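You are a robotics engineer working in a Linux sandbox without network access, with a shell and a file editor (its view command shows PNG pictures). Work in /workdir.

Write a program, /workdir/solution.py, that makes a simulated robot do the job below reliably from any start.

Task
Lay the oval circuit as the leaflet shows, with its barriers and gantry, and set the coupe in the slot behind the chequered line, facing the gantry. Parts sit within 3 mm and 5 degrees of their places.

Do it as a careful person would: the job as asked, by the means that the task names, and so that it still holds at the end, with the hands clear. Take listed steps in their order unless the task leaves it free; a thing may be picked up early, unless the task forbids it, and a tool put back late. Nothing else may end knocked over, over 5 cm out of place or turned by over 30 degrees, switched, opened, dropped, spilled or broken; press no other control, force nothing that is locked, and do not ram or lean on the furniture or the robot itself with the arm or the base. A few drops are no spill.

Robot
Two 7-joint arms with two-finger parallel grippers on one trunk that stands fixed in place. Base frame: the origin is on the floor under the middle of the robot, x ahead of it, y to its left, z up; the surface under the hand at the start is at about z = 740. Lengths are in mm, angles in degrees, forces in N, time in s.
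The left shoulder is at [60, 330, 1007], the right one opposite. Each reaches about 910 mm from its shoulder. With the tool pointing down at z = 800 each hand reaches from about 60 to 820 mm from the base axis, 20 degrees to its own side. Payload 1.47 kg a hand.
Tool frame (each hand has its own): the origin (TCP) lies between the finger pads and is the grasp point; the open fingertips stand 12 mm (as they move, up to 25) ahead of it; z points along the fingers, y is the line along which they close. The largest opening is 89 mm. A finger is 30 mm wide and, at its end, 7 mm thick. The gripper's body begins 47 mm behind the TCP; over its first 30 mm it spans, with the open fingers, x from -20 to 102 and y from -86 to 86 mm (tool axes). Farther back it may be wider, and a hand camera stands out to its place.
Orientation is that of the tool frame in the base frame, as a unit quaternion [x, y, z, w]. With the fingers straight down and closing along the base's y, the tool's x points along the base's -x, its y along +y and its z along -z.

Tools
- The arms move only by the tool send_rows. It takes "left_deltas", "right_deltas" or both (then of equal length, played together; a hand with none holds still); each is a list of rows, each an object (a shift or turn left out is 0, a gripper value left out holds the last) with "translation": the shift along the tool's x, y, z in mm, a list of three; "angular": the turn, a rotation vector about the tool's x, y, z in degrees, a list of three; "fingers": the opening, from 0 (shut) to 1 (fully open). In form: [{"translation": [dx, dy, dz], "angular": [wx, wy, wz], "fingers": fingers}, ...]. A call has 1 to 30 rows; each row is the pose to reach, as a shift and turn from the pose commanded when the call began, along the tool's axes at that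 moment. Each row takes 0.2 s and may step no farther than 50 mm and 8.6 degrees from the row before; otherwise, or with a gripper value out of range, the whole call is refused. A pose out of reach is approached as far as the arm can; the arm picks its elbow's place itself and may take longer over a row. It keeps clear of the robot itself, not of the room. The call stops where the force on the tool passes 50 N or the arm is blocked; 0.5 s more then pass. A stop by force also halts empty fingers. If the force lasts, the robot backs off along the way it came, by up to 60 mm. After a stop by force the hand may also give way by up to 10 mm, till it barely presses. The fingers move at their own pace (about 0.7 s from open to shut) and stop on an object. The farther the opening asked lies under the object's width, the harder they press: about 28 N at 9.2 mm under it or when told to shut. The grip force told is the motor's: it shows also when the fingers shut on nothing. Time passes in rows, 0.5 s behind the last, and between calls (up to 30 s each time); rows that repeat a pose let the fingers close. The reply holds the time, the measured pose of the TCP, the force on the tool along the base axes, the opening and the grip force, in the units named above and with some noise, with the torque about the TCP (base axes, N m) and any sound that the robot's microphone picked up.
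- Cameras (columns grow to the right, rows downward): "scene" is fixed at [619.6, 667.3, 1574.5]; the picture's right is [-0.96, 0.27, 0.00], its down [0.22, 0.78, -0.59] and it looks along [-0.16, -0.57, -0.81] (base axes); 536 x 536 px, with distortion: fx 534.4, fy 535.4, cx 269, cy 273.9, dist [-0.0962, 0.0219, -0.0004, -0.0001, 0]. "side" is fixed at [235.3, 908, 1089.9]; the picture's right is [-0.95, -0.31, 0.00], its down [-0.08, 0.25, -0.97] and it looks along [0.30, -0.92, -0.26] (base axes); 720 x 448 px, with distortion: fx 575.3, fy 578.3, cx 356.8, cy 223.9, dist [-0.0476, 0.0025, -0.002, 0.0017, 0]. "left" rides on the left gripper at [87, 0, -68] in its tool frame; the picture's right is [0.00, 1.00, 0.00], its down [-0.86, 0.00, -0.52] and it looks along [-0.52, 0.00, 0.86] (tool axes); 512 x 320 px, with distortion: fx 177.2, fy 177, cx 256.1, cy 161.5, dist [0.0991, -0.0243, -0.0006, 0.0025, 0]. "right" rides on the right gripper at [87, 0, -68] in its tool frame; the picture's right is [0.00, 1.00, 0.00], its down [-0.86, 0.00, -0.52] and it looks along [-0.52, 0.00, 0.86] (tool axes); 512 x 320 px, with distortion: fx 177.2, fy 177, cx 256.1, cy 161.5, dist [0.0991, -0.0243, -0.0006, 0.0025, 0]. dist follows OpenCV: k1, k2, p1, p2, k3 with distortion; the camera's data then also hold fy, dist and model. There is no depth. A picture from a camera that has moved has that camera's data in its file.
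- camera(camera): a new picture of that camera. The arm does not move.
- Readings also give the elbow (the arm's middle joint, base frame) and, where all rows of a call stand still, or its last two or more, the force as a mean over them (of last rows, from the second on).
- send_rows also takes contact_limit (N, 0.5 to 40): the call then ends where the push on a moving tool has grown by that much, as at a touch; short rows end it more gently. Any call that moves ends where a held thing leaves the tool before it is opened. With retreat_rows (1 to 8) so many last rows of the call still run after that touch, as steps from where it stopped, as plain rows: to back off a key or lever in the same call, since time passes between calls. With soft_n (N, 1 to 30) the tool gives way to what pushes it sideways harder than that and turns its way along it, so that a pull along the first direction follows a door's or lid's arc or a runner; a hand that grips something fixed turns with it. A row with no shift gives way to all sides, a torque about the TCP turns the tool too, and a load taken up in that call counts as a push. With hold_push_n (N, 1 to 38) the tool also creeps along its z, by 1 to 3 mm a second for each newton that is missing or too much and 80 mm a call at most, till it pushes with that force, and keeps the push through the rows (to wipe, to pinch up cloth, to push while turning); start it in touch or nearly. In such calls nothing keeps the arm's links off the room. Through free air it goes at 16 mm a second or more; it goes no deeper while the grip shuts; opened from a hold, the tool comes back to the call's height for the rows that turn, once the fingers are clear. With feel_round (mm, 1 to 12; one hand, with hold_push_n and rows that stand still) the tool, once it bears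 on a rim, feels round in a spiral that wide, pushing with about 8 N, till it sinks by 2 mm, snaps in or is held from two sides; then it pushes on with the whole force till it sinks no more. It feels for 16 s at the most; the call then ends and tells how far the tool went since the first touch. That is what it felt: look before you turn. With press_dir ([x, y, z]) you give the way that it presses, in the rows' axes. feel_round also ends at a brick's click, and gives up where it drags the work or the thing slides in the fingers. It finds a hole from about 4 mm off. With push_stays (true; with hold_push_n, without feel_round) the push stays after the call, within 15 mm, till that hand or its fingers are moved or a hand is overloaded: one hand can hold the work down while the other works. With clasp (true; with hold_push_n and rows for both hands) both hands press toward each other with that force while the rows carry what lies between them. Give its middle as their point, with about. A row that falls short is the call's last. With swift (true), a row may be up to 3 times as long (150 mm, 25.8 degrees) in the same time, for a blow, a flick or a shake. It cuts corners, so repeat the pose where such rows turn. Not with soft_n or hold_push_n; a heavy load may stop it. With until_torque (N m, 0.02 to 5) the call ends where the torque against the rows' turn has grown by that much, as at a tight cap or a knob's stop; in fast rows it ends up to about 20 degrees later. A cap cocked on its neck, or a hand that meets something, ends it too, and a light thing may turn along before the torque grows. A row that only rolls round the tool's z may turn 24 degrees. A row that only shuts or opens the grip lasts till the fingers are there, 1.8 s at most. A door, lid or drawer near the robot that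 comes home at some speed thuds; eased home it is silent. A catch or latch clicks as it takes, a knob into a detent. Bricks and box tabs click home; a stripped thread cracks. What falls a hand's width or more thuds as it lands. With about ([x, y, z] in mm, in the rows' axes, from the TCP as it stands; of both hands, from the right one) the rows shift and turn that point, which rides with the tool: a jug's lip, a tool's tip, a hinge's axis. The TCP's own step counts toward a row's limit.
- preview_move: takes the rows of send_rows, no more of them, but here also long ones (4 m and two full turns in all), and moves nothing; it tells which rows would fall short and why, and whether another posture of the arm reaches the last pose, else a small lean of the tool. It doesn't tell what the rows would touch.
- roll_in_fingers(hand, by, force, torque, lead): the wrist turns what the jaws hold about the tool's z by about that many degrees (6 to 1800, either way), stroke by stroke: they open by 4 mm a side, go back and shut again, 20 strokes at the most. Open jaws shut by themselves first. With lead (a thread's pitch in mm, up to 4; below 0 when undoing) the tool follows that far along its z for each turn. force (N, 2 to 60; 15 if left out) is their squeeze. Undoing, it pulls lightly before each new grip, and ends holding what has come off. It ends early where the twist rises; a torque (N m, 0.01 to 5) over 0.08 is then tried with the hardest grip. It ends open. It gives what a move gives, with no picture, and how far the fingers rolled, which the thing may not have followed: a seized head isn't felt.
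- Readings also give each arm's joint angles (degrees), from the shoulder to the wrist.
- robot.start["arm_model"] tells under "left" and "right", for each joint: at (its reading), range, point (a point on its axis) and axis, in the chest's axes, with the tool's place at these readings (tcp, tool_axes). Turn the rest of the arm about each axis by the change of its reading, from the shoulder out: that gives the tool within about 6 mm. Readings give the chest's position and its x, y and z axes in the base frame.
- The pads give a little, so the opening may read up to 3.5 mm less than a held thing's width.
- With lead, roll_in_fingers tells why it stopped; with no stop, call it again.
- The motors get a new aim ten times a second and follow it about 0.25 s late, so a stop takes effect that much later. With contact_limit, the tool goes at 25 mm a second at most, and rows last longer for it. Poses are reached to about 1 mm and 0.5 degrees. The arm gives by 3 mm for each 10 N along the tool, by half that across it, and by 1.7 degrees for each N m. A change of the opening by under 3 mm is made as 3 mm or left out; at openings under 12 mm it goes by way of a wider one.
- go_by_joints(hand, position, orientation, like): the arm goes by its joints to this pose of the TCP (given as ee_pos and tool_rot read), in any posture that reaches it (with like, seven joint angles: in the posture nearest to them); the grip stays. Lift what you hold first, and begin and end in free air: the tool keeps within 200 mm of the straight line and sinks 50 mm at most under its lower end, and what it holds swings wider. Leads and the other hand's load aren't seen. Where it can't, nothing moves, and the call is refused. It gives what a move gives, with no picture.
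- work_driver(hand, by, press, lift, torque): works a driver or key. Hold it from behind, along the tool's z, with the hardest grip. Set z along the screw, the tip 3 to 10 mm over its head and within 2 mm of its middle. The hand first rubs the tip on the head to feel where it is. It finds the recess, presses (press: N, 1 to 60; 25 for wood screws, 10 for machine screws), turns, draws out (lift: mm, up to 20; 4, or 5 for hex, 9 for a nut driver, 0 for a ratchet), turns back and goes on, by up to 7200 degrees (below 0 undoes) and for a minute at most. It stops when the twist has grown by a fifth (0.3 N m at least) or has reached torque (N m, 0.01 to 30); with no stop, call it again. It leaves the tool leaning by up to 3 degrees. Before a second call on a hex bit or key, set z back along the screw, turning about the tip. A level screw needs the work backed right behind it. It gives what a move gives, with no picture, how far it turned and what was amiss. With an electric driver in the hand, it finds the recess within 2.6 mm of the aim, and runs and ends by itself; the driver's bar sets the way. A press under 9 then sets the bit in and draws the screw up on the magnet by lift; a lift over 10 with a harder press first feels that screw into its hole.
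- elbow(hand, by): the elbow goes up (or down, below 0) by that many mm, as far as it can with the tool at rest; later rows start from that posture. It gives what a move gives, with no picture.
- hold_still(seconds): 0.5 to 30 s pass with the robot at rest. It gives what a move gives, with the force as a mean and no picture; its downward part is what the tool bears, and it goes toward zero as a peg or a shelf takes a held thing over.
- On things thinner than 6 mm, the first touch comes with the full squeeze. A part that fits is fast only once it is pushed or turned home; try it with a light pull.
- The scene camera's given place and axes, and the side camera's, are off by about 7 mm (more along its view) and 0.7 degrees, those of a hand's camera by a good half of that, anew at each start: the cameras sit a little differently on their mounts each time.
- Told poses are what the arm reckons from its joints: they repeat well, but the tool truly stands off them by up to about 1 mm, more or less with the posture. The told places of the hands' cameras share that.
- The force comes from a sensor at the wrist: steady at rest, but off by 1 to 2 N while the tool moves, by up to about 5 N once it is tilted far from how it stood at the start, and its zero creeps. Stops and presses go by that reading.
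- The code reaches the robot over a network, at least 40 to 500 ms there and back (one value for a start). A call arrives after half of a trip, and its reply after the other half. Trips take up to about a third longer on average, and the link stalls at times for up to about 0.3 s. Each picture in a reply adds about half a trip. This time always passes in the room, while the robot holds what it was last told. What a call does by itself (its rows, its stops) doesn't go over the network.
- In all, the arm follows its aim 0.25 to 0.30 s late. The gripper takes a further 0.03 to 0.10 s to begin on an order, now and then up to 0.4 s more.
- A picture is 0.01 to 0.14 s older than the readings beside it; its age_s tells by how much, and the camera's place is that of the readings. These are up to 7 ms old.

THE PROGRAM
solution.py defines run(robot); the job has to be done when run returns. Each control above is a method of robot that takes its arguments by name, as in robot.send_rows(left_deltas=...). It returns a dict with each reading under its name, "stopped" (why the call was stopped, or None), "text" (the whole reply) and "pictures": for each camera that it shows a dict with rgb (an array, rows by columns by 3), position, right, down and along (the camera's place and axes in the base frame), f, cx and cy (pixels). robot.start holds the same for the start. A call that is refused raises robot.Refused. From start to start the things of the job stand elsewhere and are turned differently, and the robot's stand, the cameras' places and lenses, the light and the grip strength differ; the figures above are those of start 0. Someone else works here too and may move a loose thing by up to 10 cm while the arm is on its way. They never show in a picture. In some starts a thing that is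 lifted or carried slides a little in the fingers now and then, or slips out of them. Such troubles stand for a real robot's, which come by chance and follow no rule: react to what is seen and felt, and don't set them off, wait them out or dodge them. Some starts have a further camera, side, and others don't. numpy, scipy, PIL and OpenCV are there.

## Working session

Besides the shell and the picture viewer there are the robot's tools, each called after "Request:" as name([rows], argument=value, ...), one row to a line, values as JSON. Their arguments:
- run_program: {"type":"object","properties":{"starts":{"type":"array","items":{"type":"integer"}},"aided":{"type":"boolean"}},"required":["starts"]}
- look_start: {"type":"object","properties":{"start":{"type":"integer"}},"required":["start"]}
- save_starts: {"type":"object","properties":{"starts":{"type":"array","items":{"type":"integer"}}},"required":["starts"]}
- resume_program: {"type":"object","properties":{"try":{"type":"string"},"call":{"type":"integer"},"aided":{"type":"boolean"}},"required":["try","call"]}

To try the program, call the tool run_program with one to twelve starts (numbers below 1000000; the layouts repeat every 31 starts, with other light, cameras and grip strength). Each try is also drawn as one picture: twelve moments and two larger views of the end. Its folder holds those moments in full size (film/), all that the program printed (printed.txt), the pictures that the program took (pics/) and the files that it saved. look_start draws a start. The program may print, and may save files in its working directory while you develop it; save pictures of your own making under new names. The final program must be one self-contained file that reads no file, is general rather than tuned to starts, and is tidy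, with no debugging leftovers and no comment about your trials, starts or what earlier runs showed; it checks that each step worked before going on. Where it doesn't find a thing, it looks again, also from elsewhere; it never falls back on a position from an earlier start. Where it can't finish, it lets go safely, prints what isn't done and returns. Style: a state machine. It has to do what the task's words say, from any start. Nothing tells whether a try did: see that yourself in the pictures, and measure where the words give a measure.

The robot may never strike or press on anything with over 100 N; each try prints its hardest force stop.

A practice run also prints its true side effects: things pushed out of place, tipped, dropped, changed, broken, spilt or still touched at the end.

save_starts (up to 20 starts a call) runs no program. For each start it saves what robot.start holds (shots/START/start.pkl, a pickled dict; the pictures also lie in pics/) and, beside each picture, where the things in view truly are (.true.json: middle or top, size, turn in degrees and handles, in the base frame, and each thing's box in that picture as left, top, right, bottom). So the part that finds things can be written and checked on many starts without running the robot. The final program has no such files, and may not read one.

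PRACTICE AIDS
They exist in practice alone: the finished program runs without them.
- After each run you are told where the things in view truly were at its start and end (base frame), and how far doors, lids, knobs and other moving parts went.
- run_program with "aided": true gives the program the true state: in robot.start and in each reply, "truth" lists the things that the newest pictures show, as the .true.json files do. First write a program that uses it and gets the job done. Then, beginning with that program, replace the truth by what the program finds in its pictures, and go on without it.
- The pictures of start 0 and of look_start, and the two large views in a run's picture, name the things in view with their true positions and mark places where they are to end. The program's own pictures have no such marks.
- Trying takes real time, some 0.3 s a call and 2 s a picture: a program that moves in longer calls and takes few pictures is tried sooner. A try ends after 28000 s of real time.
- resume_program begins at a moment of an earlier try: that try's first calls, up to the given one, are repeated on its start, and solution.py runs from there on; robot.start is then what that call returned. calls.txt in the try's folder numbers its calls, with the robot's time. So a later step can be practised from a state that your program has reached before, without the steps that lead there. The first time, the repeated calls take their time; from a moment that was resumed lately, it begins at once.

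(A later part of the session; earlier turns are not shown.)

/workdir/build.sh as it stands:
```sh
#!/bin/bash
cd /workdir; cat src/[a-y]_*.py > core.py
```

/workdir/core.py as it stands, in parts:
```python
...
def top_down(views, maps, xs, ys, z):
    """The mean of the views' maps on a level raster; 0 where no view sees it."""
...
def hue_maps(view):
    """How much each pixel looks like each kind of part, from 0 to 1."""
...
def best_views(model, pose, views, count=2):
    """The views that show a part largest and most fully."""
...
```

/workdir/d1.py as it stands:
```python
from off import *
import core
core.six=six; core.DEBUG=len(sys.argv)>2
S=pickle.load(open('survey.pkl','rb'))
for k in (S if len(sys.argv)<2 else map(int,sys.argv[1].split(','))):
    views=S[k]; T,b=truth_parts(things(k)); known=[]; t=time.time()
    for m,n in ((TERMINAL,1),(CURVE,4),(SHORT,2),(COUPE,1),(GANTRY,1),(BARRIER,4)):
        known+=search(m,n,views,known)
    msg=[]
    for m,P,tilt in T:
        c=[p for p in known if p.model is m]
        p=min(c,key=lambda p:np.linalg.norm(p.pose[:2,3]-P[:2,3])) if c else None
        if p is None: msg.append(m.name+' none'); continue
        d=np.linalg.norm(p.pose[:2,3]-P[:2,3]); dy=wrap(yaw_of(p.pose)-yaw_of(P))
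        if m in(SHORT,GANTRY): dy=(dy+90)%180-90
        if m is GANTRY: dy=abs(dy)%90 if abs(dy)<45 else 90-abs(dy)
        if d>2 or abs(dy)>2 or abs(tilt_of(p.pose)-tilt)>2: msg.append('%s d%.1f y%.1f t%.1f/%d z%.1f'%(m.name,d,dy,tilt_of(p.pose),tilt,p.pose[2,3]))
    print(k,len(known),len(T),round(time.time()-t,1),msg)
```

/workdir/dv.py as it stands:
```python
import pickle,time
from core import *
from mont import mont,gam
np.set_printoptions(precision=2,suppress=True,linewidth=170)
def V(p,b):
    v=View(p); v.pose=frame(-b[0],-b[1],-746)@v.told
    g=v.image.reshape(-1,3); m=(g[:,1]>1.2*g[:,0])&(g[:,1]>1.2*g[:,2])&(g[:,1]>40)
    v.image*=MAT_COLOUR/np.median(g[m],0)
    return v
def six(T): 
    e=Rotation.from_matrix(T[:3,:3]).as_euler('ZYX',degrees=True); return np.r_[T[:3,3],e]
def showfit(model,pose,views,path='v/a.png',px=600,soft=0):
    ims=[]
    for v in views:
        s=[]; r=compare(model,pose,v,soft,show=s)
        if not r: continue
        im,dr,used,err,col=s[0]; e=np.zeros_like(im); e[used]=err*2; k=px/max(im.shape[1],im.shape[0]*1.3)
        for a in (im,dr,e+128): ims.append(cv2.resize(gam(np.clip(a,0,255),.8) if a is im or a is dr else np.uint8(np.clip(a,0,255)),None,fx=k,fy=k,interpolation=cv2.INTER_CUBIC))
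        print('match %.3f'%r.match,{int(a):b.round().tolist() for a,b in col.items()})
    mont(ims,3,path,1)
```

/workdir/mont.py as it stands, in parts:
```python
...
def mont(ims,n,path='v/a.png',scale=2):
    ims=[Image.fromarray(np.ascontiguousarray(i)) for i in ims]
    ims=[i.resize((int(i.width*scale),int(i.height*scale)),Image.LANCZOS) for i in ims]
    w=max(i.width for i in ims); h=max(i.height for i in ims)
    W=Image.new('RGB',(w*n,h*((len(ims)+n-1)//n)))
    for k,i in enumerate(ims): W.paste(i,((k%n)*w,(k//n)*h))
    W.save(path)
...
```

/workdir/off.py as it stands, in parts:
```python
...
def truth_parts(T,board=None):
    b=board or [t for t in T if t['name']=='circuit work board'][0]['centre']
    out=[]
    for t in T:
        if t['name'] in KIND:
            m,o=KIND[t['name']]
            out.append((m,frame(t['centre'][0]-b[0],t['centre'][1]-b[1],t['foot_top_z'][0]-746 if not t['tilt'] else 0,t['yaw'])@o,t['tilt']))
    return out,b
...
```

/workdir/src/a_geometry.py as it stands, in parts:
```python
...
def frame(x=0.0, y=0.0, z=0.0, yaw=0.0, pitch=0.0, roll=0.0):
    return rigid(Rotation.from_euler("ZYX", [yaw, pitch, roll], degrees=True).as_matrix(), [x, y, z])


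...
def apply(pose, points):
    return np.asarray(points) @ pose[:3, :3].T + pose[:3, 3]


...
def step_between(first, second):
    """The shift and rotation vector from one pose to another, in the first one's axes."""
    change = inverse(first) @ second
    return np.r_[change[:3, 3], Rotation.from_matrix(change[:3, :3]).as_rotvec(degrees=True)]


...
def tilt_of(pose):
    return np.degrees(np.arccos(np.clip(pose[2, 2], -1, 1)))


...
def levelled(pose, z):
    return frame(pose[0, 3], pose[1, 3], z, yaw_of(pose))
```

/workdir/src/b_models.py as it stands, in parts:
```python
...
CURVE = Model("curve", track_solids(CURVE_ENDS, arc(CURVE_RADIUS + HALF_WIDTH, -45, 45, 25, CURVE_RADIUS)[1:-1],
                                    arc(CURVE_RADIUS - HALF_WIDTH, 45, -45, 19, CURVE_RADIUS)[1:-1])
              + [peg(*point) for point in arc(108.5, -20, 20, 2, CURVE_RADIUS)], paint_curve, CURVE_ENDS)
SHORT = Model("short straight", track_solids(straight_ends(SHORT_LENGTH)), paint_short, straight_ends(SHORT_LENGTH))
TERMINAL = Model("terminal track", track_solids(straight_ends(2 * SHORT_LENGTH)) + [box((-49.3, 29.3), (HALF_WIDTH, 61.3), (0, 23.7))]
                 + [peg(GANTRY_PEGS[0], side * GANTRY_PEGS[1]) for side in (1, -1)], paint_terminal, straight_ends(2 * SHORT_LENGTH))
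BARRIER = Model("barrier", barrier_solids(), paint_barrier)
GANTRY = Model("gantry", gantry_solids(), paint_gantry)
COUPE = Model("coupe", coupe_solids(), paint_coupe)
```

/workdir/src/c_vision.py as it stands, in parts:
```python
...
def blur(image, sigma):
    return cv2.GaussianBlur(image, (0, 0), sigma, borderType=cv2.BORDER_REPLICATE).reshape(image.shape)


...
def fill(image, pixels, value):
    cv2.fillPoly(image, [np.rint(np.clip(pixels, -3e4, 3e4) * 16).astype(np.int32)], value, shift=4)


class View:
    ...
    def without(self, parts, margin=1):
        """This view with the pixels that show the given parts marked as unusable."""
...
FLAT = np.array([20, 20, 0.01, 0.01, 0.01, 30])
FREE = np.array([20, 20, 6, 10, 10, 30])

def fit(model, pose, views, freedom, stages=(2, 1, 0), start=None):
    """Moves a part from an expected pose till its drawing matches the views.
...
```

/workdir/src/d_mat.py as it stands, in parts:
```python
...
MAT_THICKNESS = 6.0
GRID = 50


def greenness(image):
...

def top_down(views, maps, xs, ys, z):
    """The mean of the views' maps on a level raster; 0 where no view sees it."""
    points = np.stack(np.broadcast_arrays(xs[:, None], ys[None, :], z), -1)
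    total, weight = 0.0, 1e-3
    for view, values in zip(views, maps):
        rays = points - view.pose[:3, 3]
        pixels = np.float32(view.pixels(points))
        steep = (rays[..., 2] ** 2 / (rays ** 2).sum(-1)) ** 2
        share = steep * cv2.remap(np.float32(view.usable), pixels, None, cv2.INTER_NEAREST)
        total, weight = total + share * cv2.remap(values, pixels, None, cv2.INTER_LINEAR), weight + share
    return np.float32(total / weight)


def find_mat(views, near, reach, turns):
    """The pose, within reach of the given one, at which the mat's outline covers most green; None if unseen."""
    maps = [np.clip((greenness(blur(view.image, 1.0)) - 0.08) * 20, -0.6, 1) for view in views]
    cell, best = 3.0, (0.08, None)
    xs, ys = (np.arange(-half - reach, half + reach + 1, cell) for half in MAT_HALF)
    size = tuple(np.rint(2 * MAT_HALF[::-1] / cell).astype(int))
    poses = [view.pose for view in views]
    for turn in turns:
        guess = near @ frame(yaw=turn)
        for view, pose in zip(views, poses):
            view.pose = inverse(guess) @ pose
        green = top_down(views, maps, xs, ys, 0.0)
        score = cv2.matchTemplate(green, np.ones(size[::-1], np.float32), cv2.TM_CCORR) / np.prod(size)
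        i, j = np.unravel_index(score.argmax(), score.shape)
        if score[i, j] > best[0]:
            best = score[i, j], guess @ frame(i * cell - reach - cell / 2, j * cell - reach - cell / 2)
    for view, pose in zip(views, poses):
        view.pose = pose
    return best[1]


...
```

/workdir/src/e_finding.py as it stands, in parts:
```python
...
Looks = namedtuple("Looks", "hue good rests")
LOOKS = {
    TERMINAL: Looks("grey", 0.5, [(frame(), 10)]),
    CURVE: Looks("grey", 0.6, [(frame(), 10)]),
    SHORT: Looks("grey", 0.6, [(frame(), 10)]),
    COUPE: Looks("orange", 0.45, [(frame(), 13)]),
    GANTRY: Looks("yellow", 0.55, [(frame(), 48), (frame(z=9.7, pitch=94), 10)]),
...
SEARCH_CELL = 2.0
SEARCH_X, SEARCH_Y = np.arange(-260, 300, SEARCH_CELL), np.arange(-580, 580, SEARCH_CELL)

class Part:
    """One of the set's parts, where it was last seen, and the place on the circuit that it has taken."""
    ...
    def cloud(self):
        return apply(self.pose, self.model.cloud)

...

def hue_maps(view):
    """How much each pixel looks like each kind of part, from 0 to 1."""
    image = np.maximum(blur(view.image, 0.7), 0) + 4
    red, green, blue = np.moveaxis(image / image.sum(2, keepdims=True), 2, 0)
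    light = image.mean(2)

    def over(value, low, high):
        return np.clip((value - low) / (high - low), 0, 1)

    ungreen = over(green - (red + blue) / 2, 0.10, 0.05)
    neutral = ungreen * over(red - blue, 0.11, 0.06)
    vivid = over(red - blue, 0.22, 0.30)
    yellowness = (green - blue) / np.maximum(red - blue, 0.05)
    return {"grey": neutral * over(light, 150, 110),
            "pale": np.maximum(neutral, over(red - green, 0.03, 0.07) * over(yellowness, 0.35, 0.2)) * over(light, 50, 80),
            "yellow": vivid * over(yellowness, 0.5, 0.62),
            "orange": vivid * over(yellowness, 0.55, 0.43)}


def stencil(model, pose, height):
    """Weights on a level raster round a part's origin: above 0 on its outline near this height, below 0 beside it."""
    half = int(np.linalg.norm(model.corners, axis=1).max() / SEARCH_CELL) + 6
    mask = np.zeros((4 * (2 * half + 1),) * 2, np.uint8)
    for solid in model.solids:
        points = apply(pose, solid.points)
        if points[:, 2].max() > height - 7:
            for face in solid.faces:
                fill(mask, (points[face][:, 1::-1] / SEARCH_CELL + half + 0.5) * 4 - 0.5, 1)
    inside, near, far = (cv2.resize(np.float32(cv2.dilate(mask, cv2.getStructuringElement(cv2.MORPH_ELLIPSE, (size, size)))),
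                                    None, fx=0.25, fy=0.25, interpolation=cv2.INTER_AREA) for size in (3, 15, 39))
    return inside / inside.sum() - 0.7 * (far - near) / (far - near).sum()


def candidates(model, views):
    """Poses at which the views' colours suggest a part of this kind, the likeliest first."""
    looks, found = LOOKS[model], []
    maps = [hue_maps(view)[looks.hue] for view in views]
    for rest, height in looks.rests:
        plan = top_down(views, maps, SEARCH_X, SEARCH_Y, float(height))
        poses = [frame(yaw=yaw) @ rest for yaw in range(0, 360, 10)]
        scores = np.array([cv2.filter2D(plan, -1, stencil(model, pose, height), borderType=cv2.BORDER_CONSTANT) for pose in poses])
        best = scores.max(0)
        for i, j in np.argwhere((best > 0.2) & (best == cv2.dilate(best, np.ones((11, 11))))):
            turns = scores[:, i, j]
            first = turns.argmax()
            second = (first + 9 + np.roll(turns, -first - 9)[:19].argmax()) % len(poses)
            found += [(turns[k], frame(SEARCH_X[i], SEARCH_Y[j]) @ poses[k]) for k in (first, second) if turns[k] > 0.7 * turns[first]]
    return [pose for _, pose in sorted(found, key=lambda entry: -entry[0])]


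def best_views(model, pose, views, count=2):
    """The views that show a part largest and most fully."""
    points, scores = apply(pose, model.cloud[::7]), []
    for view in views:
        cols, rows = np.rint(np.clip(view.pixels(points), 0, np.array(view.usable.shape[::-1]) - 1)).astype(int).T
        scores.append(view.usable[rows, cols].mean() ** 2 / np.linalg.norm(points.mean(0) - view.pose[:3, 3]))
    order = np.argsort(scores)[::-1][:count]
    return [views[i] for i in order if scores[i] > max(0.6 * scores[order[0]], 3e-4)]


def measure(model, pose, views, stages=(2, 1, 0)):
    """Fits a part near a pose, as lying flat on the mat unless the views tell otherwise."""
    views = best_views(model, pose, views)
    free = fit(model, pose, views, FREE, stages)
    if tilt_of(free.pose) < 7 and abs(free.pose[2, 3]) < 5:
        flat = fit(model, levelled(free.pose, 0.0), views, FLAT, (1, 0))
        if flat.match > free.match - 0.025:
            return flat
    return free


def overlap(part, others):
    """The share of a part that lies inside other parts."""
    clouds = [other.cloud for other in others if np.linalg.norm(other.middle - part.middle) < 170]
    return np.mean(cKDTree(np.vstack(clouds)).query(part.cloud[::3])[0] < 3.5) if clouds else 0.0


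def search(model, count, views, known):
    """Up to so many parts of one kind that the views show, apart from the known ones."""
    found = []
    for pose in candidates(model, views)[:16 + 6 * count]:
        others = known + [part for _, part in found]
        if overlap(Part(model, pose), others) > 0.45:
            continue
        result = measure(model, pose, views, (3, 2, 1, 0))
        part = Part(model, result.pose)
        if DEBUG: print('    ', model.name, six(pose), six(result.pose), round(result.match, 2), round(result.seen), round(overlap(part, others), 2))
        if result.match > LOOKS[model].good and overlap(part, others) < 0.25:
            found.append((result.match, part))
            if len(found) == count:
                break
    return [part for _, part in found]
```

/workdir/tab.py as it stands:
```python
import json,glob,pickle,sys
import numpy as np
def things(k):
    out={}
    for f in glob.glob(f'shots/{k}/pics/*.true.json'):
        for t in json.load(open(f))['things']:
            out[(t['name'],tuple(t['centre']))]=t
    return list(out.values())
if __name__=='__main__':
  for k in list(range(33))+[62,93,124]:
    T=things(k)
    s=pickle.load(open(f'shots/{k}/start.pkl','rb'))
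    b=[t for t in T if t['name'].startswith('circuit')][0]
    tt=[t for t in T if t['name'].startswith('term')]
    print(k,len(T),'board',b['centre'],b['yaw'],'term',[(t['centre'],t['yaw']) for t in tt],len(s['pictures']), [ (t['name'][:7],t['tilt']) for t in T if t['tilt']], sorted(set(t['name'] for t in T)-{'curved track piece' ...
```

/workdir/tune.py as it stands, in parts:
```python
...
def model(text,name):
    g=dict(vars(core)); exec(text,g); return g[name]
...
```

```bash
cd /workdir && python d1.py 13 1 | cut -c1-170; cat > m3.py <<'E'
from off import *
S=pickle.load(open('survey.pkl','rb'))
views=S[13]; T,b=truth_parts(things(13))
ims=[]
for m,P,t in T:
    if m in(BARRIER,SHORT):
        for v in views:
            r=fit(m,P,[v],FLAT,(1,0))
            if r.seen>100: print(m.name,six(P)[:2],views.index(v),round(r.match,2),round(r.seen),step_between(P,r.pose)[[0,1,5]],'best' if v in best_views(m,P,views) else '')
E
python m3.py | grep best
```

```text
     terminal track [ 74.   0.   0. -90.   0.   0.] [ 75.07   0.51   0.01 -89.97   0.     0.01] 0.66 12911 0.0
     curve [-144.  390.    0. -100.    0.    0.] [-145.86  390.37   -0.02 -100.11    0.01    0.  ] 0.9 15690 0.0
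     curve [ -20. -348.    0.  -70.    0.    0.] [ -20.9  -346.89   -0.02  -74.62    0.01    0.01] 0.93 14188 0.0
     curve [  6. 332.   0.  90.   0.   0.] [  7.08 331.49   0.    86.08  -0.01   0.  ] 0.9 12233 0.0
     curve [-162. -294.    0. -100.    0.    0.] [-162.87 -290.96   -0.   -104.07    0.     -0.  ] 0.91 8825 0.0
     short straight [-66. 162.   0.  90.   0.   0.] [-64.86 161.34  -0.01  95.14   0.    -0.  ] 0.88 5777 0.0
     short straight [-228.   96.    0.   90.    0.    0.] [-217.72   98.65    3.78  116.95   25.92   19.53] 0.77 3067 0.0
     coupe [  74. -366.    0.  -90.    0.    0.] [  75.33 -366.1     5.06  -90.48   -0.18    0.99] 0.61 3305 0.0
     gantry [ 88. 304.   0. 150.   0.   0.] [ 89.87 304.29  -0.   149.05   0.    -0.  ] 0.88 1348 0.0
     barrier [ 128. -158.    0.   80.    0.    0.] [ 129.55 -157.78    3.94   80.77   -1.12  -20.63] 0.82 1055 0.0
     barrier [ 136. -334.    0.  -90.    0.    0.] [ 114.53 -344.48   24.72  -98.95  -10.86   -4.74] 0.84 1113 0.0
     barrier [136. 190.   0. -90.   0.   0.] [133.22 190.52   0.   -90.06  -0.     0.  ] 0.88 2043 0.0
     barrier [136. 334.   0. -90.   0.   0.] [122.56 342.45  14.83 -84.71   6.71  -2.22] 0.85 917 0.0
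13 13 13 8.6 ['barrier d4.0 y0.8 t20.7/0 z3.9', 'barrier d21.0 y-8.9 t11.8/0 z24.7', 'barrier d12.3 y5.3 t7.1/0 z14.8', 'short straight d180.5 y-30.9 t0.0/0 z-0.0']
barrier [ 125.58 -157.34] 5 0.86 576 [-0.6   0.71 -0.34] best
barrier [ 125.58 -157.34] 7 0.92 1163 [-0.41  0.43 -0.51] best
barrier [132.3 190. ] 1 0.85 560 [-0.06  0.02  0.04] best
barrier [132.3 190. ] 3 0.95 1479 [-0.52  0.94 -0.06] best
barrier [ 133.3 -335. ] 6 0.92 874 [-0.24 -0.24 -0.01] best
barrier [132.3 335. ] 2 0.89 789 [-0.4   0.98 -0.07] best
short straight [-65. 161.] 0 0.87 2323 [-0.22  0.01  0.08] best
short straight [-65. 161.] 3 0.89 3439 [-0.29  0.25  0.21] best
short straight [-72. -19.] 0 0.91 2677 [ 0.7  -0.39  0.44] best
short straight [-72. -19.] 4 0.91 2666 [ 0.46 -0.33  0.47] best
```

```bash
cd /workdir && python - <<'E'
s=open('src/e_finding.py').read()
s=s.replace("np.arange(-260, 300, SEARCH_CELL)","np.arange(-196, 240, SEARCH_CELL)")
old=s[s.index("def measure"):s.index("def overlap")]
new='''def measure(model, pose, views, stages=(2, 1, 0)):
    """Fits a part near a pose, as lying flat on the mat unless the views tell otherwise."""
    views = best_views(model, pose, views)
    if tilt_of(pose) > 45:
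        return fit(model, fit(model, pose, views, LYING, stages).pose, views, FREE, (1, 0))
    flat = fit(model, levelled(pose, 0.0), views, FLAT, stages)
    free = fit(model, pose if tilt_of(pose) > 2 or abs(pose[2, 3]) > 2 else flat.pose, views, FREE, (1, 0))
    plain = tilt_of(free.pose) < 7 and abs(free.pose[2, 3]) < 4
    return flat if flat.match > free.match - (0.025 if plain else 0.0) else free


'''
s=s.replace(old,new)
old=s[s.index("def search"):]
new='''def search(model, count, views, known):
    """Up to so many parts of one kind that the views show, apart from the known ones."""
    good, found = LOOKS[model].good, []
    for pose in candidates(model, views)[:12 + 6 * count]:
        sure = [part for match, part in found if match > good + 0.15]
        if len(sure) >= count:
            break
        if overlap(Part(model, pose), known + sure) < 0.45:
            result = measure(model, pose, views, (3, 2, 1, 0))
            part = Part(model, result.pose)
            if DEBUG: print('    ', model.name, six(pose), six(result.pose), round(result.match, 2), round(result.seen), round(overlap(part, known + sure), 2))
            if result.match > good and -9 < part.cloud[:, 2].min() < 28 and overlap(part, known + sure) < 0.25:
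                found.append((result.match, part))
    chosen = []
    for _, part in sorted(found, key=lambda entry: -entry[0]):
        if overlap(part, chosen) < 0.25:
            chosen.append(part)
    return chosen[:count]
'''
s=s.replace(old,new)
open('src/e_finding.py','w').write(s)
s=open('src/c_vision.py').read()
s=s.replace("FREE = np.array","LYING = np.array([20, 20, 20, 2, 2, 2])\nFREE = np.array")
open('src/c_vision.py','w').write(s)
E
./build.sh; python d1.py
```

```text
0 13 13 19.1 ['barrier d2.3 y0.1 t26.6/0 z12.5']
10 13 12 21.9 ['barrier d175.8 y169.9 t0.0/0 z0.0']
13 13 13 9.0 []
14 11 13 20.8 ['barrier d144.8 y0.1 t0.0/0 z-0.0', 'barrier d196.6 y-165.1 t0.0/0 z0.0']
17 13 13 18.5 ['barrier d4.7 y0.7 t23.9/0 z9.6', 'barrier d152.9 y114.7 t0.0/0 z0.0']
23 13 13 19.1 ['barrier d125.6 y66.6 t0.0/0 z0.0']
24 13 13 11.7 []
26 13 13 16.9 ['barrier d3.0 y0.3 t26.7/0 z10.8', 'barrier d145.4 y-0.1 t0.0/0 z0.0']
29 13 13 19.5 ['barrier d66.7 y168.0 t127.3/0 z24.8']
30 13 13 17.7 ['barrier d1.4 y-1.0 t25.1/0 z13.1', 'barrier d217.3 y-158.8 t0.0/0 z0.0', 'coupe d2.0 y-0.2 t9.7/9 z2.7']
4 12 13 20.3 ['barrier d102.2 y-0.4 t50.2/0 z8.1', 'barrier d219.5 y-4.4 t50.2/0 z8.1']
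7 13 13 38.0 ['barrier d183.9 y31.2 t0.0/0 z-0.0']
```

```bash
cd /workdir && python d1.py 0,14 1 | grep barrier | cut -c1-170 | head -50; cat > m2.py <<'E'
from off import *
S=pickle.load(open('survey.pkl','rb'))
ims=[]
for k in (0,14):
    views=S[k]
    xs,ys=np.arange(-200,230,1.0),np.arange(-500,500,1.0)
    im=np.dstack([top_down(views,[np.ascontiguousarray(v.image[...,c]) for v in views],xs,ys,10.) for c in range(3)])
    ims.append(np.uint8(np.clip(im[::-1,::-1],0,255))[:200])
    im=top_down(views,[hue_maps(v)['pale'] for v in views],xs,ys,10.)
    ims.append(np.uint8(np.clip(im[::-1,::-1]*255,0,255))[:200])
mont(ims,1,'v/a.png',1.2)
E
python m2.py
```

```text
     barrier [ 138. -190.    0.  -90.    0.    0.] [ 134.82 -188.25   12.48  -89.94    1.55   26.53] 0.71 1595 0.0
     barrier [ 156. -334.    0.  170.    0.    0.] [ 155.92 -335.02    1.38  169.59   -4.58  -11.54] 0.88 863 0.0
     barrier [ 188.  -174.     1.2   90.     0.    90. ] [ 178.08 -173.14   11.8    95.5    -2.95   86.03] 0.58 2622 0.0
     barrier [ 204.  -174.     1.2  -90.     0.    90. ] [ 194.83 -172.7    12.06  -84.34    2.52   94.55] 0.54 2647 0.0
     barrier [ 178. -146.   16.  -90.    0.  -90.] [ 271.   -132.04  -78.4   -82.75    5.72  -45.96] 0.83 1024 0.0
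     barrier [ 194. -146.   16.   90.    0.  -90.] [ 291.11 -133.51  -75.21  100.06   -8.7  -137.25] 0.88 975 0.0
     barrier [-30.  286.    1.2 -70.    0.   90. ] [-35.68 284.99   0.36 -68.8    3.74  59.88] 0.42 1509 0.42
     barrier [-44.  280.    1.2 110.    0.   90. ] [-47.77 279.34   7.89 111.2   -3.36 108.35] 0.36 1654 0.45
     barrier [138. 190.   0. -90.   0.   0.] [133.46 190.08   0.   -90.     0.     0.  ] 0.9 1167 0.0
     barrier [ 180. -172.   16.  -90.    0.  -90.] [ 212.9  -173.63  -21.36  -78.19    7.82  -43.32] 0.5 2368 0.0
     barrier [ 196. -172.   16.   90.    0.  -90.] [ 234.41 -170.37  -18.97   92.55    0.24 -131.43] 0.48 2223 0.0
     barrier [ 64.  14.  16.  90.   0. -90.] [  52.33   30.19   44.72   91.22   -2.99 -108.6 ] 0.4 2285 0.0
     barrier [138. 334.   0. -90.   0.   0.] [133.38 335.23  -0.   -90.12  -0.     0.  ] 0.95 1112 0.0
     barrier [-126.  -346.     1.2  -70.     0.    90. ] [-132.63 -345.05   -5.37  -72.58    6.17   64.16] 0.17 2831 0.34
     barrier [-142.  -350.     1.2  110.     0.    90. ] [-149.5  -348.34    0.33  105.38   -6.25  125.38] 0.11 2736 0.38
     barrier [ -30.   344.     1.2 -110.     0.    90. ] [ -36.06  338.51    2.99 -105.55   -3.2    72.78] 0.26 2131 0.39
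     barrier [-120.   246.     1.2 -100.    -0.    90. ] [-127.09  235.79   56.09 -104.99  -27.63  103.24] 0.04 2393 0.0
     barrier [-46.  348.    1.2  70.    0.   90. ] [-51.1  342.46   8.23  73.65   3.17 114.53] 0.27 2013 0.43
     barrier [-134.   254.     1.2   80.     0.    90. ] [-141.38  244.71   51.78   77.8    20.87   73.39] 0.04 2626 0.0
     barrier [52.  12.   1.2 90.   0.  90. ] [44.28 36.47 21.43 93.19 -8.38 69.39] 0.33 1988 0.0
     barrier [ 68.   12.    1.2 -90.    0.   90. ] [ 61.2   24.76  12.47 -87.32   6.89 104.26] 0.32 1858 0.39
     barrier [ 52.  -18.    1.2  90.    0.   90. ] [ 50.33 -18.56  -3.1   89.24   3.79  75.18] 0.34 1063 0.29
     barrier [ 68.  -18.    1.2 -90.    0.   90. ] [ 65.34 -11.5   -1.84 -89.44   4.02  99.96] 0.33 1080 0.19
     barrier [-128.   316.     1.2  -60.     0.    90. ] [-131.05  311.01   -0.5   -64.41   -0.84   92.13] 0.32 2941 0.2
     barrier [-142.   308.     1.2  120.     0.    90. ] [-134.68  305.12    4.53  120.53    9.49   69.17] 0.36 2662 0.35
0 13 13 22.4 ['barrier d2.3 y0.1 t26.6/0 z12.5']
     barrier [ 218.  -192.     1.2   90.     0.    90. ] [ 196.72 -195.85    7.29   93.65    1.93   90.06] 0.44 534 0.0
     barrier [ 234.  -192.     1.2  -90.     0.    90. ] [ 230.33 -192.4    -3.03  -84.54   -0.34  104.52] 0.41 550 0.0
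     barrier [ 232.  -164.     1.2  -80.     0.    90. ] [ 238.56 -161.58    0.96  -84.89   -4.07  118.55] 0.3 2037 0.0
     barrier [ 230.  -152.     1.2  -80.     0.    90. ] [ 231.63 -155.47    4.55  -77.88    1.98  109.13] 0.34 2073 0.0
     barrier [ 216.  -166.     1.2  100.     0.    90. ] [ 231.3  -165.37  -11.36   98.69    0.99   43.64] 0.45 1978 0.0
     barrier [ 64.  10.  16.  90.   0. -90.] [  60.89   11.47   28.47   89.37    2.7  -103.2 ] 0.35 1116 0.07
     barrier [52.  14.   1.2 90.   0.  90. ] [49.14 13.2   4.01 88.62  3.69 69.06] 0.29 1861 0.45
     barrier [ 68.   14.    1.2 -90.    0.   90. ] [ 62.29  21.45  10.16 -88.11   5.31 104.5 ] 0.31 1673 0.45
     barrier [ 52.  -18.    1.2  90.    0.   90. ] [ 46.95 -29.    14.35  89.86   0.07  69.92] 0.25 1984 0.04
     barrier [ 68.  -18.    1.2 -90.    0.   90. ] [ 58.83 -36.43  26.1  -90.56  -2.08 109.51] 0.2 2177 0.0
     barrier [-30.  286.    1.2 -70.    0.   90. ] [-36.58 283.58  -1.1  -69.67   2.1   53.33] 0.44 1304 0.41
     barrier [-44.  280.    1.2 110.    0.   90. ] [-47.88 276.64   4.76 112.95   4.79 106.38] 0.16 2697 0.33
     barrier [138. 334.   0. -90.   0.   0.] [133.48 335.4    0.   -90.08  -0.    -0.  ] 0.93 924 0.0
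     barrier [ 138. -190.    0.  -90.    0.    0.] [ 132.52 -193.68   12.15  -86.94    1.24   -4.39] 0.33 2709 0.0
     barrier [ -62.  -324.     1.2 -100.    -0.    90. ] [ -63.61 -331.74    1.25 -101.6    -9.87  101.78] 0.32 2085 0.22
     barrier [ -78.  -322.     1.2   80.     0.    90. ] [ -73.98 -327.14    0.24   77.24    2.18   62.31] 0.32 2013 0.37
     barrier [ 202. -134.   16.  -90.    0.  -90.] [ 286.15 -111.56  -62.89  -82.89    0.36  -54.41] 0.59 1021 0.0
     barrier [ 218. -134.   16.   90.    0.  -90.] [ 312.51 -108.87  -65.13   96.45   -0.54 -136.1 ] 0.73 928 0.0
     barrier [-108.   388.     1.2  -60.     0.    90. ] [-112.65  388.49   -5.64  -61.39   -0.24   92.23] 0.32 3002 0.26
     barrier [-122.   380.     1.2  120.     0.    90. ] [-125.05  380.91   -1.92  119.54    4.13   93.35] 0.26 3031 0.31
     barrier [ 138. -334.    0.  -90.    0.    0.] [ 133.27 -334.76   -0.    -89.94    0.     -0.  ] 0.92 931 0.0
     barrier [ -30.   344.     1.2 -110.     0.    90. ] [ -34.16  345.46    0.95 -108.58   -3.14   70.23] 0.26 1910 0.39
     barrier [-46.  348.    1.2  70.    0.   90. ] [-50.48 346.27   8.84  70.63   5.6  113.18] 0.28 1831 0.42
     barrier [-76.   -4.    1.2 -80.    0.   90. ] [-81.45  -4.15   1.33 -79.92   1.64  63.53] 0.44 2092 0.39
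```

View /workdir/v/a.png

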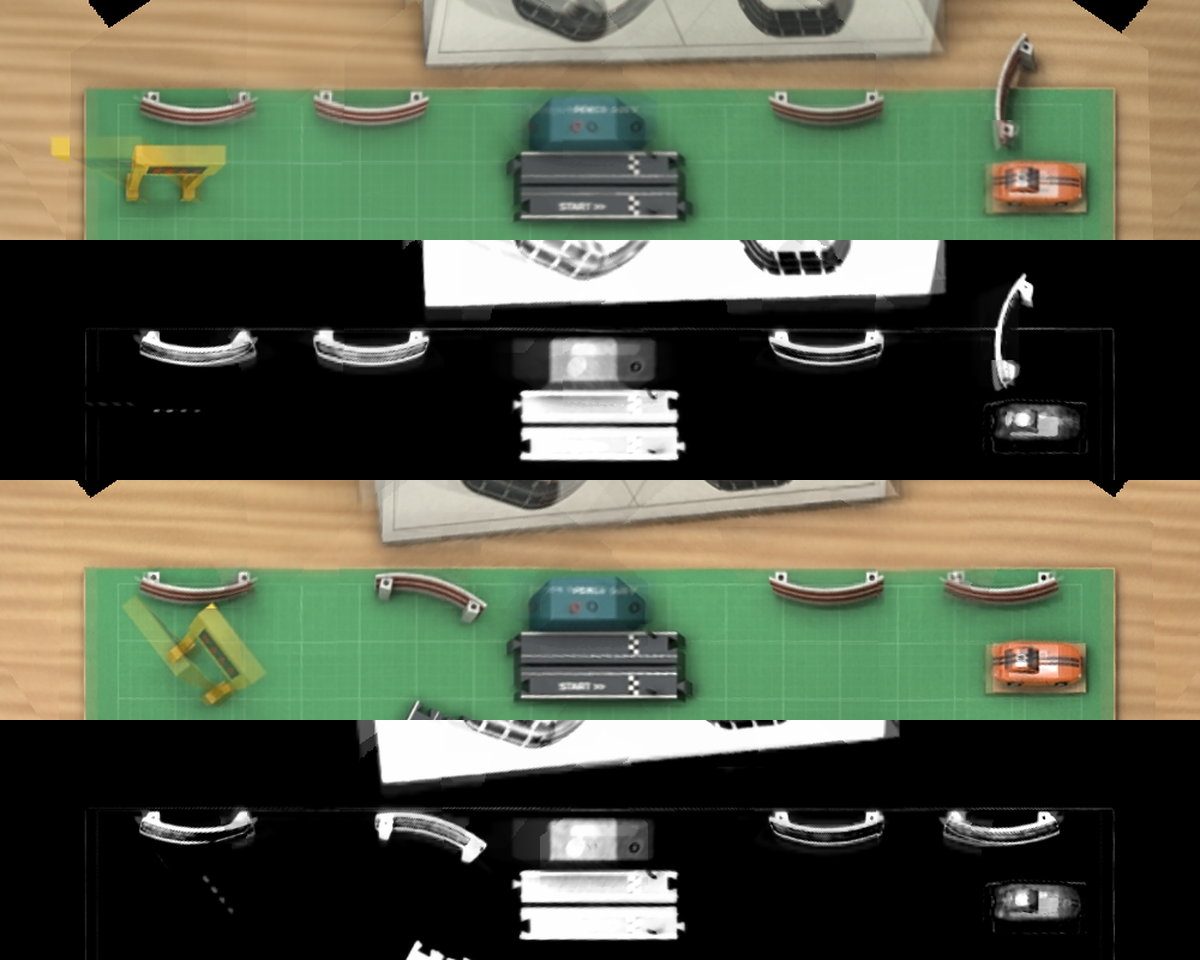

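```bash
cd /workdir && python - <<'E'
s=open('src/d_mat.py').read()
old=s[s.index("def top_down"):s.index("def find_mat")]
new='''def top_down(views, maps, xs, ys, heights):
    """The views' mean, on a level raster, of the least that their maps show at these heights; 0 where none sees it."""
    layers = [np.stack(np.broadcast_arrays(xs[:, None], ys[None, :], float(z)), -1) for z in heights]
    total, weight = 0.0, 1e-3
    for view, values in zip(views, maps):
        rays = layers[0] - view.pose[:3, 3]
        pixels = [np.float32(view.pixels(points)) for points in layers]
        steep = (rays[..., 2] ** 2 / (rays ** 2).sum(-1)) ** 2
        share = steep * cv2.remap(np.float32(view.usable), pixels[0], None, cv2.INTER_NEAREST)
        total = total + share * np.min([cv2.remap(values, at, None, cv2.INTER_LINEAR) for at in pixels], 0)
        weight = weight + share
    return np.float32(total / weight)


'''
s=s.replace(old,new).replace("top_down(views, maps, xs, ys, 0.0)","top_down(views, maps, xs, ys, [0])")
open('src/d_mat.py','w').write(s)
s=open('src/e_finding.py').read()
old=s[s.index("LOOKS = {"):s.index("SEARCH_CELL")]
new='''UPRIGHT = frame()
LOOKS = {
    TERMINAL: Looks("grey", 0.5, [(UPRIGHT, (2, 9))]),
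    CURVE: Looks("grey", 0.6, [(UPRIGHT, (2, 9))]),
    SHORT: Looks("grey", 0.6, [(UPRIGHT, (2, 9))]),
    COUPE: Looks("orange", 0.45, [(UPRIGHT, (9, 14))]),
    GANTRY: Looks("yellow", 0.6, [(UPRIGHT, (42, 55)), (frame(z=9.7, pitch=94), (4, 10))]),
    BARRIER: Looks("pale", 0.7, [(UPRIGHT, (1, 15)), (frame(z=16, roll=-90), (9, 14)), (frame(z=1.2, roll=90), (3, 8))]),
}
'''
s=s.replace(old,new)
old=s[s.index("def stencil"):s.index("def best_views")]
new='''def stencil(model, pose, height):
    """Weights on a level raster round a part's origin: above 0 on what reaches this height, below 0 beside it."""
    half = int(np.linalg.norm(model.corners, axis=1).max() / SEARCH_CELL) + 6
    mask = np.zeros((4 * (2 * half + 1),) * 2, np.uint8)
    for solid in model.solids:
        points = apply(pose, solid.points)
        if points[:, 2].max() > height:
            for face in solid.faces:
                fill(mask, (points[face][:, 1::-1] / SEARCH_CELL + half + 0.5) * 4 - 0.5, 1)
    away = cv2.distanceTransform(1 - mask, cv2.DIST_L2, 3) * SEARCH_CELL / 4
    inside, beside = (cv2.resize(np.float32(area), None, fx=0.25, fy=0.25, interpolation=cv2.INTER_AREA)
                      for area in (away < 0.6, (away > 4) & (away < 10)))
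    return inside / inside.sum() - 1.2 * beside / beside.sum()


def candidates(model, rest, heights, views, known):
    """Poses at which the views' colours suggest a part that rests in this way, the likeliest first."""
    maps = [hue_maps(view)[LOOKS[model].hue] * view.without(known).usable for view in views]
    plan = top_down(views, maps, SEARCH_X, SEARCH_Y, heights)
    poses = [frame(yaw=yaw) @ rest for yaw in np.arange(0, 360, 7.5)]
    scores = np.array([cv2.filter2D(plan, -1, stencil(model, pose, heights[0]), borderType=cv2.BORDER_CONSTANT) for pose in poses])
    best, quarter, found = scores.max(0), len(poses) // 4, []
    for i, j in np.argwhere((best > 0.15) & (best == cv2.dilate(best, np.ones((9, 9))))):
        turns = scores[:, i, j]
        first = turns.argmax()
        second = (first + quarter + np.roll(turns, -first - quarter)[:2 * quarter + 1].argmax()) % len(poses)
        found += [(turns[k], frame(SEARCH_X[i], SEARCH_Y[j]) @ poses[k]) for k in (first, second) if turns[k] > 0.7 * turns[first]]
    return [pose for _, pose in sorted(found, key=lambda entry: -entry[0])]


'''
s=s.replace(old,new)
old=s[s.index("def search"):]
new='''def rests_somewhere(part, others):
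    """Whether a part's pose has it lie on the table, the mat, the coupe's stand or another part."""
    lowest = part.cloud[:, 2].min()
    return -MAT_THICKNESS - 3 < lowest < (7 if part.model is COUPE else 3) or (lowest > 0 and overlap(part, others) > 0)


def search(model, count, views, known):
    """Up to so many parts of one kind that the views show, apart from the known ones."""
    good, found, sure = LOOKS[model].good, [], []
    for masked, (rest, heights) in itertools.product((known, []), LOOKS[model].rests):
        for pose in candidates(model, rest, heights, views, masked)[:6 + 3 * count]:
            if overlap(Part(model, pose), (masked or []) + sure) > 0.45:
                continue
            result = measure(model, pose, views, (3, 2, 1, 0))
            part = Part(model, result.pose)
            if DEBUG: print('    ', model.name, six(pose), six(result.pose), round(result.match, 2), round(result.seen), round(overlap(part, known + sure), 2))
            if result.match > good and rests_somewhere(part, known) and overlap(part, known + sure) < 0.3:
                found.append((result.match, part))
                sure += [part] if result.match > good + 0.1 else []
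                if len(sure) == count:
                    return sure
    chosen = []
    for _, part in sorted(found, key=lambda entry: -entry[0]):
        if overlap(part, chosen) < 0.3:
            chosen.append(part)
    return chosen[:count]
'''
s=s.replace(old,new)
open('src/e_finding.py','w').write(s)
E
./build.sh; python d1.py
```

```text
0 13 13 7.9 []
10 13 12 12.1 []
13 12 13 13.4 ['barrier d177.5 y169.5 t0.0/0 z-0.0', 'gantry none']
14 13 13 8.6 []
17 13 13 12.2 []
23 12 13 23.4 ['barrier d145.3 y-0.1 t0.0/0 z-0.0', 'gantry none']
24 13 13 14.1 []
26 13 13 55.1 ['barrier d145.3 y-0.0 t0.0/0 z-0.0']
29 13 13 51.8 ['barrier d145.3 y-0.1 t0.0/0 z-0.0', 'barrier d2.2 y-0.4 t13.3/14 z3.4']
30 13 13 53.1 ['barrier d254.3 y179.3 t132.9/0 z23.4', 'barrier d397.1 y179.3 t132.9/0 z23.4', 'coupe d2.0 y-0.2 t9.7/9 z2.7']
4 13 13 45.3 ['barrier d144.7 y0.0 t0.0/0 z0.0', 'barrier d179.2 y-4.4 t0.0/0 z-0.0']
7 13 13 7.8 []
```

```bash
cd /workdir && python d1.py 26,4 1 | grep barrier | cut -c1-170 | awk 'NR<9 || (NR>60 && NR<62)'; python d1.py 13,23 1 | grep gantry | cut -c1-170 | head; cat > m3.py <<'E'
from off import *
S=pickle.load(open('survey.pkl','rb'))
for k in (26,4,30):
  views=S[k]; T,b=truth_parts(things(k))
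  for m,P,t in T:
    if m in(BARRIER,):
        for v in best_views(m,P,views):
            r=fit(m,P,[v],FLAT,(1,0))
            print(k,m.name,six(P)[:2],t,views.index(v),round(r.match,2),round(r.seen),step_between(P,r.pose)[[0,1,5]])
E
python m3.py
```

```text
     barrier [134. 190.   0. -90.   0.   0.] [133.34 190.48   0.   -90.03   0.     0.  ] 0.96 2009 0.0
     barrier [222. -18.   0. -90.   0.   0.] [216.8   -7.47   4.52 -96.25   1.91 -41.53] 0.8 1402 0.0
     barrier [230.   64.    0.  -97.5   0.    0. ] [ 231.34   67.2    -0.   -100.62    0.     -0.  ] 0.61 1428 0.0
     barrier [228.  42.   0. -90.   0.   0.] [231.85  63.55  -1.6  -91.78   6.98  -5.13] 0.63 1448 0.0
     barrier [236.   -2.    0.   82.5   0.    0. ] [227.8   11.27  -2.8   85.56  -1.02  23.92] 0.53 1335 0.0
     barrier [238.  98.   0.  90.   0.   0.] [243.64  92.2   -0.    69.26  -0.     0.  ] 0.51 1653 0.0
     barrier [ 228.  -190.     0.   112.5    0.     0. ] [ 229.06 -189.09    0.    116.27    0.      0.  ] 0.74 521 0.0
     barrier [ 210.   -96.     0.  -112.5    0.     0. ] [ 210.12 -103.37   -1.88 -105.22    1.82    7.65] 0.58 1660 0.0
     barrier [236.   -2.    0.   82.5   0.    0. ] [227.8   11.27  -2.8   85.56  -1.02  23.92] 0.53 1335 0.0
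     gantry [ 70.  328.    9.7 127.5  86.  180. ] [  63.91  327.75   23.37  179.4    82.54 -138.43] 0.24 2072 0.0
     gantry [  62.   306.     9.7 -165.    86.  -180. ] [ 59.58 305.33  22.4  178.19  78.44 171.9 ] 0.09 2209 0.0
     gantry [ 70.  328.    9.7 127.5  86.  180. ] [  63.91  327.75   23.37  179.4    82.54 -138.43] 0.24 2072 0.0
     gantry [  62.   306.     9.7 -165.    86.  -180. ] [ 59.58 305.33  22.4  178.19  78.44 171.9 ] 0.09 2209 0.0
13 12 13 13.4 ['barrier d177.5 y169.5 t0.0/0 z-0.0', 'gantry none']
     gantry [ 66. 334.   0. -30.   0.   0.] [ 64.54 332.5   -3.41 -29.48   4.16   6.28] -0.1 2618 0.0
     gantry [ 66. 334.   0. 150.   0.   0.] [ 64.55 332.5   -3.4  150.3   -4.06  -6.2 ] -0.09 2613 0.0
     gantry [ 70.  388.    0.   52.5   0.    0. ] [ 69.37 392.67   0.    62.55  -0.    -0.  ] -0.14 3368 0.0
     gantry [  70.   388.     0.  -127.5    0.     0. ] [  69.21  392.63    0.   -117.55    0.      0.  ] -0.14 3356 0.0
     gantry [  48.   376.     9.7  157.5   86.  -180. ] [  40.78  372.36   26.2  -158.28   63.28 -146.37] 0.27 2989 0.0
26 barrier [ 133.3 -190. ] 0 5 0.94 600 [-0.08 -0.15 -0.01]
26 barrier [ 133.3 -190. ] 0 7 0.97 1435 [-0.34 -0.1  -0.09]
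26 barrier [133.3 190. ] 0 1 0.93 585 [-0.01 -0.1  -0.04]
26 barrier [133.3 190. ] 0 3 0.98 1421 [-0.52  0.03 -0.04]
26 barrier [ 133.3 -335. ] 0 6 0.95 903 [-0.39  0.    0.03]
26 barrier [133.3 335. ] 0 2 0.96 786 [-0.39  0.02 -0.08]
4 barrier [ 133.3 -190. ] 0 5 0.92 579 [-0.08 -0.08 -0.1 ]
4 barrier [ 133.3 -190. ] 0 4 0.89 442 [-0.11 -0.14  0.22]
4 barrier [129.32 155.54] 0 3 0.96 1558 [-0.31  0.03 -0.34]
4 barrier [129.32 155.54] 0 0 0.9 467 [-0.07 -0.05 -0.64]
4 barrier [ 133.3 -335. ] 0 6 0.95 1111 [-0.34  0.13  0.02]
4 barrier [133.3 335. ] 0 2 0.63 1064 [-0.4   0.25 -0.19]
30 barrier [ 133.3 -190. ] 0 7 0.96 1473 [-0.22 -0.11 -0.09]
30 barrier [ 133.3 -190. ] 0 5 0.91 562 [-0.1  -0.09 -0.02]
30 barrier [132.3 190. ] 0 1 0.92 571 [-0.1   0.65  0.01]
30 barrier [132.3 190. ] 0 3 0.98 1327 [-0.45  1.17 -0.05]
30 barrier [ 133.3 -335. ] 0 6 0.95 796 [-0.17 -0.14 -0.06]
30 barrier [153.19 405.76] 0 2 0.95 1451 [ 0.11 -0.94  0.2 ]
```

```bash
cd /workdir && python - <<'E'
s=open('src/e_finding.py').read()
old=s[s.index("def hue_maps"):s.index("def stencil")]
new='''def hue_map(view, hue):
    """How well each pixel's colour suits a kind of part, from 0 to 1, with narrow marks filled in."""
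    image = np.maximum(blur(view.image, 0.7), 0) + 4
    red, green, blue = np.moveaxis(image / image.sum(2, keepdims=True), 2, 0)
    light, yellowness = image.mean(2), (green - blue) / np.maximum(red - blue, 0.05)

    def ramp(value, zero, one):
        return np.clip((value - zero) / (one - zero), 0, 1)

    neutral = ramp(green - (red + blue) / 2, 0.10, 0.05) * ramp(red - blue, 0.11, 0.06)
    vivid = ramp(red - blue, 0.22, 0.30)
    suits = {"grey": neutral * ramp(light, 150, 110),
             "pale": np.maximum(neutral * ramp(light, 50, 80), ramp(red - green, 0.03, 0.07) * ramp(yellowness, 0.35, 0.2)),
             "yellow": vivid * ramp(yellowness, 0.5, 0.62),
             "orange": vivid * ramp(yellowness, 0.55, 0.43)}[hue]
    size = 11 if hue == "yellow" else 5
    return cv2.morphologyEx(suits, cv2.MORPH_CLOSE, cv2.getStructuringElement(cv2.MORPH_ELLIPSE, (size, size)))


'''
s=s.replace(old,new)
s=s.replace("def candidates(model, rest, heights, views, known):","def candidates(model, rest, heights, views, maps):")
s=s.replace("""    maps = [hue_maps(view)[LOOKS[model].hue] * view.without(known).usable for view in views]
    plan = top_down(views, maps, SEARCH_X, SEARCH_Y, heights)
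""","""    plan = top_down(views, maps, SEARCH_X, SEARCH_Y, heights)
    plan[np.ix_(SEARCH_X > LEAFLET_FOOT + 12, abs(SEARCH_Y) < LEAFLET_SPAN)] = 0
""")
old=s[s.index("    good, found, sure = "):s.index("            part = Part(model, result.pose)")]
new='''    (hue, good, rests), found, sure = LOOKS[model], [], []
    for masked, (rest, heights) in itertools.product((known, []), rests):
        clear = [view.without(masked) for view in views]
        maps = [hue_map(view, hue) * view.usable for view in clear]
        for pose in candidates(model, rest, heights, views, maps)[:6 + 3 * count]:
            if overlap(Part(model, pose), masked + sure) > 0.45:
                continue
            result = measure(model, pose, clear, (3, 2, 1, 0))
'''
s=s.replace(old,new)
s=s.replace("(UPRIGHT, (1, 15))","(UPRIGHT, (2, 14))").replace("(UPRIGHT, (42, 55))","(UPRIGHT, (44, 54))")
open('src/e_finding.py','w').write(s)
s=open('src/d_mat.py').read()
s=s.replace("GRID = 50\n","GRID = 50\nLEAFLET_FOOT, LEAFLET_SPAN, LEAFLET_SLOPE = 172.0, 310.0, 57.0\n")
open('src/d_mat.py','w').write(s)
E
./build.sh; python d1.py
```

```text
0 13 13 7.5 []
10 13 12 7.0 []
13 13 13 7.6 []
14 13 13 7.2 []
17 13 13 8.8 []
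23 13 13 7.0 []
24 13 13 6.2 []
26 13 13 6.2 []
29 13 13 19.8 ['barrier d162.6 y-109.0 t0.0/14 z0.0']
30 12 13 40.3 ['barrier d144.8 y-0.1 t0.0/0 z-0.0', 'coupe d2.0 y-0.2 t9.7/9 z2.7']
4 13 13 6.6 []
7 13 13 6.5 []
```

```bash
cd /workdir && python d1.py 29 1 | grep barrier | cut -c1-170 | head -8; python d1.py 30 1 | grep barrier | cut -c1-170 | head -8; cat > m2.py <<'E'
from off import *
S=pickle.load(open('survey.pkl','rb'))
ims=[]
for k in (29,30):
    views=S[k]
    print([(six(P)[[0,1,3]],t) for m,P,t in truth_parts(things(k))[0] if m is BARRIER])
    xs,ys=np.arange(-200,230,1.0),np.arange(-500,500,1.0)
    im=np.dstack([top_down(views,[np.ascontiguousarray(v.image[...,c]) for v in views],xs,ys,[10.]) for c in range(3)])
    ims.append(np.uint8(np.clip(im[::-1,::-1],0,255))[:200])
    im=top_down(views,[hue_map(v,'pale') for v in views],xs,ys,(2,14))
    ims.append(np.uint8(np.clip(im[::-1,::-1]*255,0,255))[:200])
mont(ims,1,'v/a.png',1.1)
E
python m2.py
```

```text
     barrier [ 182.  -156.     0.    82.5    0.     0. ] [ 180.33 -150.03   -0.     80.08   -0.      0.  ] 0.37 1826 0.0
     barrier [ 182.  -138.     0.    97.5    0.     0. ] [ 181.61 -138.78   -0.65   89.77   -4.56    6.54] 0.5 1448 0.0
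     barrier [160.  352.    0.   22.5   0.    0. ] [156.73 350.46   4.    19.42   4.69 -12.67] 0.68 907 0.0
     barrier [134. 190.   0. -90.   0.   0.] [133.37 190.08   0.   -89.99   0.     0.  ] 0.88 1060 0.0
     barrier [180.  -96.    0.  -97.5   0.    0. ] [181.02 -96.53  -2.21 -87.92  -4.59  -6.7 ] 0.55 1630 0.0
     barrier [ 182. -138.    0. -105.    0.    0.] [ 176.09 -138.45    3.42  -90.95    1.99  -47.1 ] 0.6 1516 0.0
     barrier [ 174.  -196.     0.    67.5    0.     0. ] [ 178.21 -194.5    -3.13   76.57   -3.4    -6.57] 0.25 2206 0.0
     barrier [180. -96.   0. 105.   0.   0.] [ 182.27 -102.35    1.32   81.4     5.1   -10.67] 0.5 1484 0.0
     barrier [154.  406.    0.  112.5   0.    0. ] [154.03 406.2    0.   111.21   0.    -0.  ] 0.95 1449 0.0
     barrier [ 184. -252.    0.   90.    0.    0.] [ 180.6  -250.27   -0.     86.27    0.      0.  ] 0.44 993 0.0
     barrier [ 182.  -262.     0.    82.5    0.     0. ] [ 180.39 -266.15   -1.05   84.41   -1.52   10.74] 0.48 937 0.0
     barrier [134. 190.   0. -90.   0.   0.] [133.45 190.42  -0.   -90.05  -0.    -0.  ] 0.94 1897 0.0
     barrier [ 184. -146.    0.   90.    0.    0.] [ 182.42 -146.3    -1.06  106.16   -7.     -9.47] 0.45 1208 0.0
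     barrier [ 184.  -252.     0.  -112.5    0.     0. ] [ 172.66 -253.44   -9.8   -96.81   -0.27   -7.44] 0.44 973 0.0
     barrier [ 178.  -186.     0.   -97.5    0.     0. ] [ 176.24 -191.98   -1.11  -91.38   -0.3   -10.55] 0.52 2490 0.0
     barrier [184.  -84.    0.   97.5   0.    0. ] [180.07 -84.01  -1.55  87.3   -0.51 -14.43] 0.36 1253 0.0
[(array([ 133.3, -190. ,  -90. ]), 0), (array([133.3, 190. , -90. ]), 0), (array([ 133.3, -335. ,  -90. ]), 0), (array([158.51, 350.72,  19.  ]), 14)]
[(array([ 133.3, -190. ,  -90. ]), 0), (array([132.3, 190. , -90. ]), 0), (array([ 133.3, -335. ,  -90. ]), 0), (array([153.19, 405.76, 111.  ]), 0)]
```

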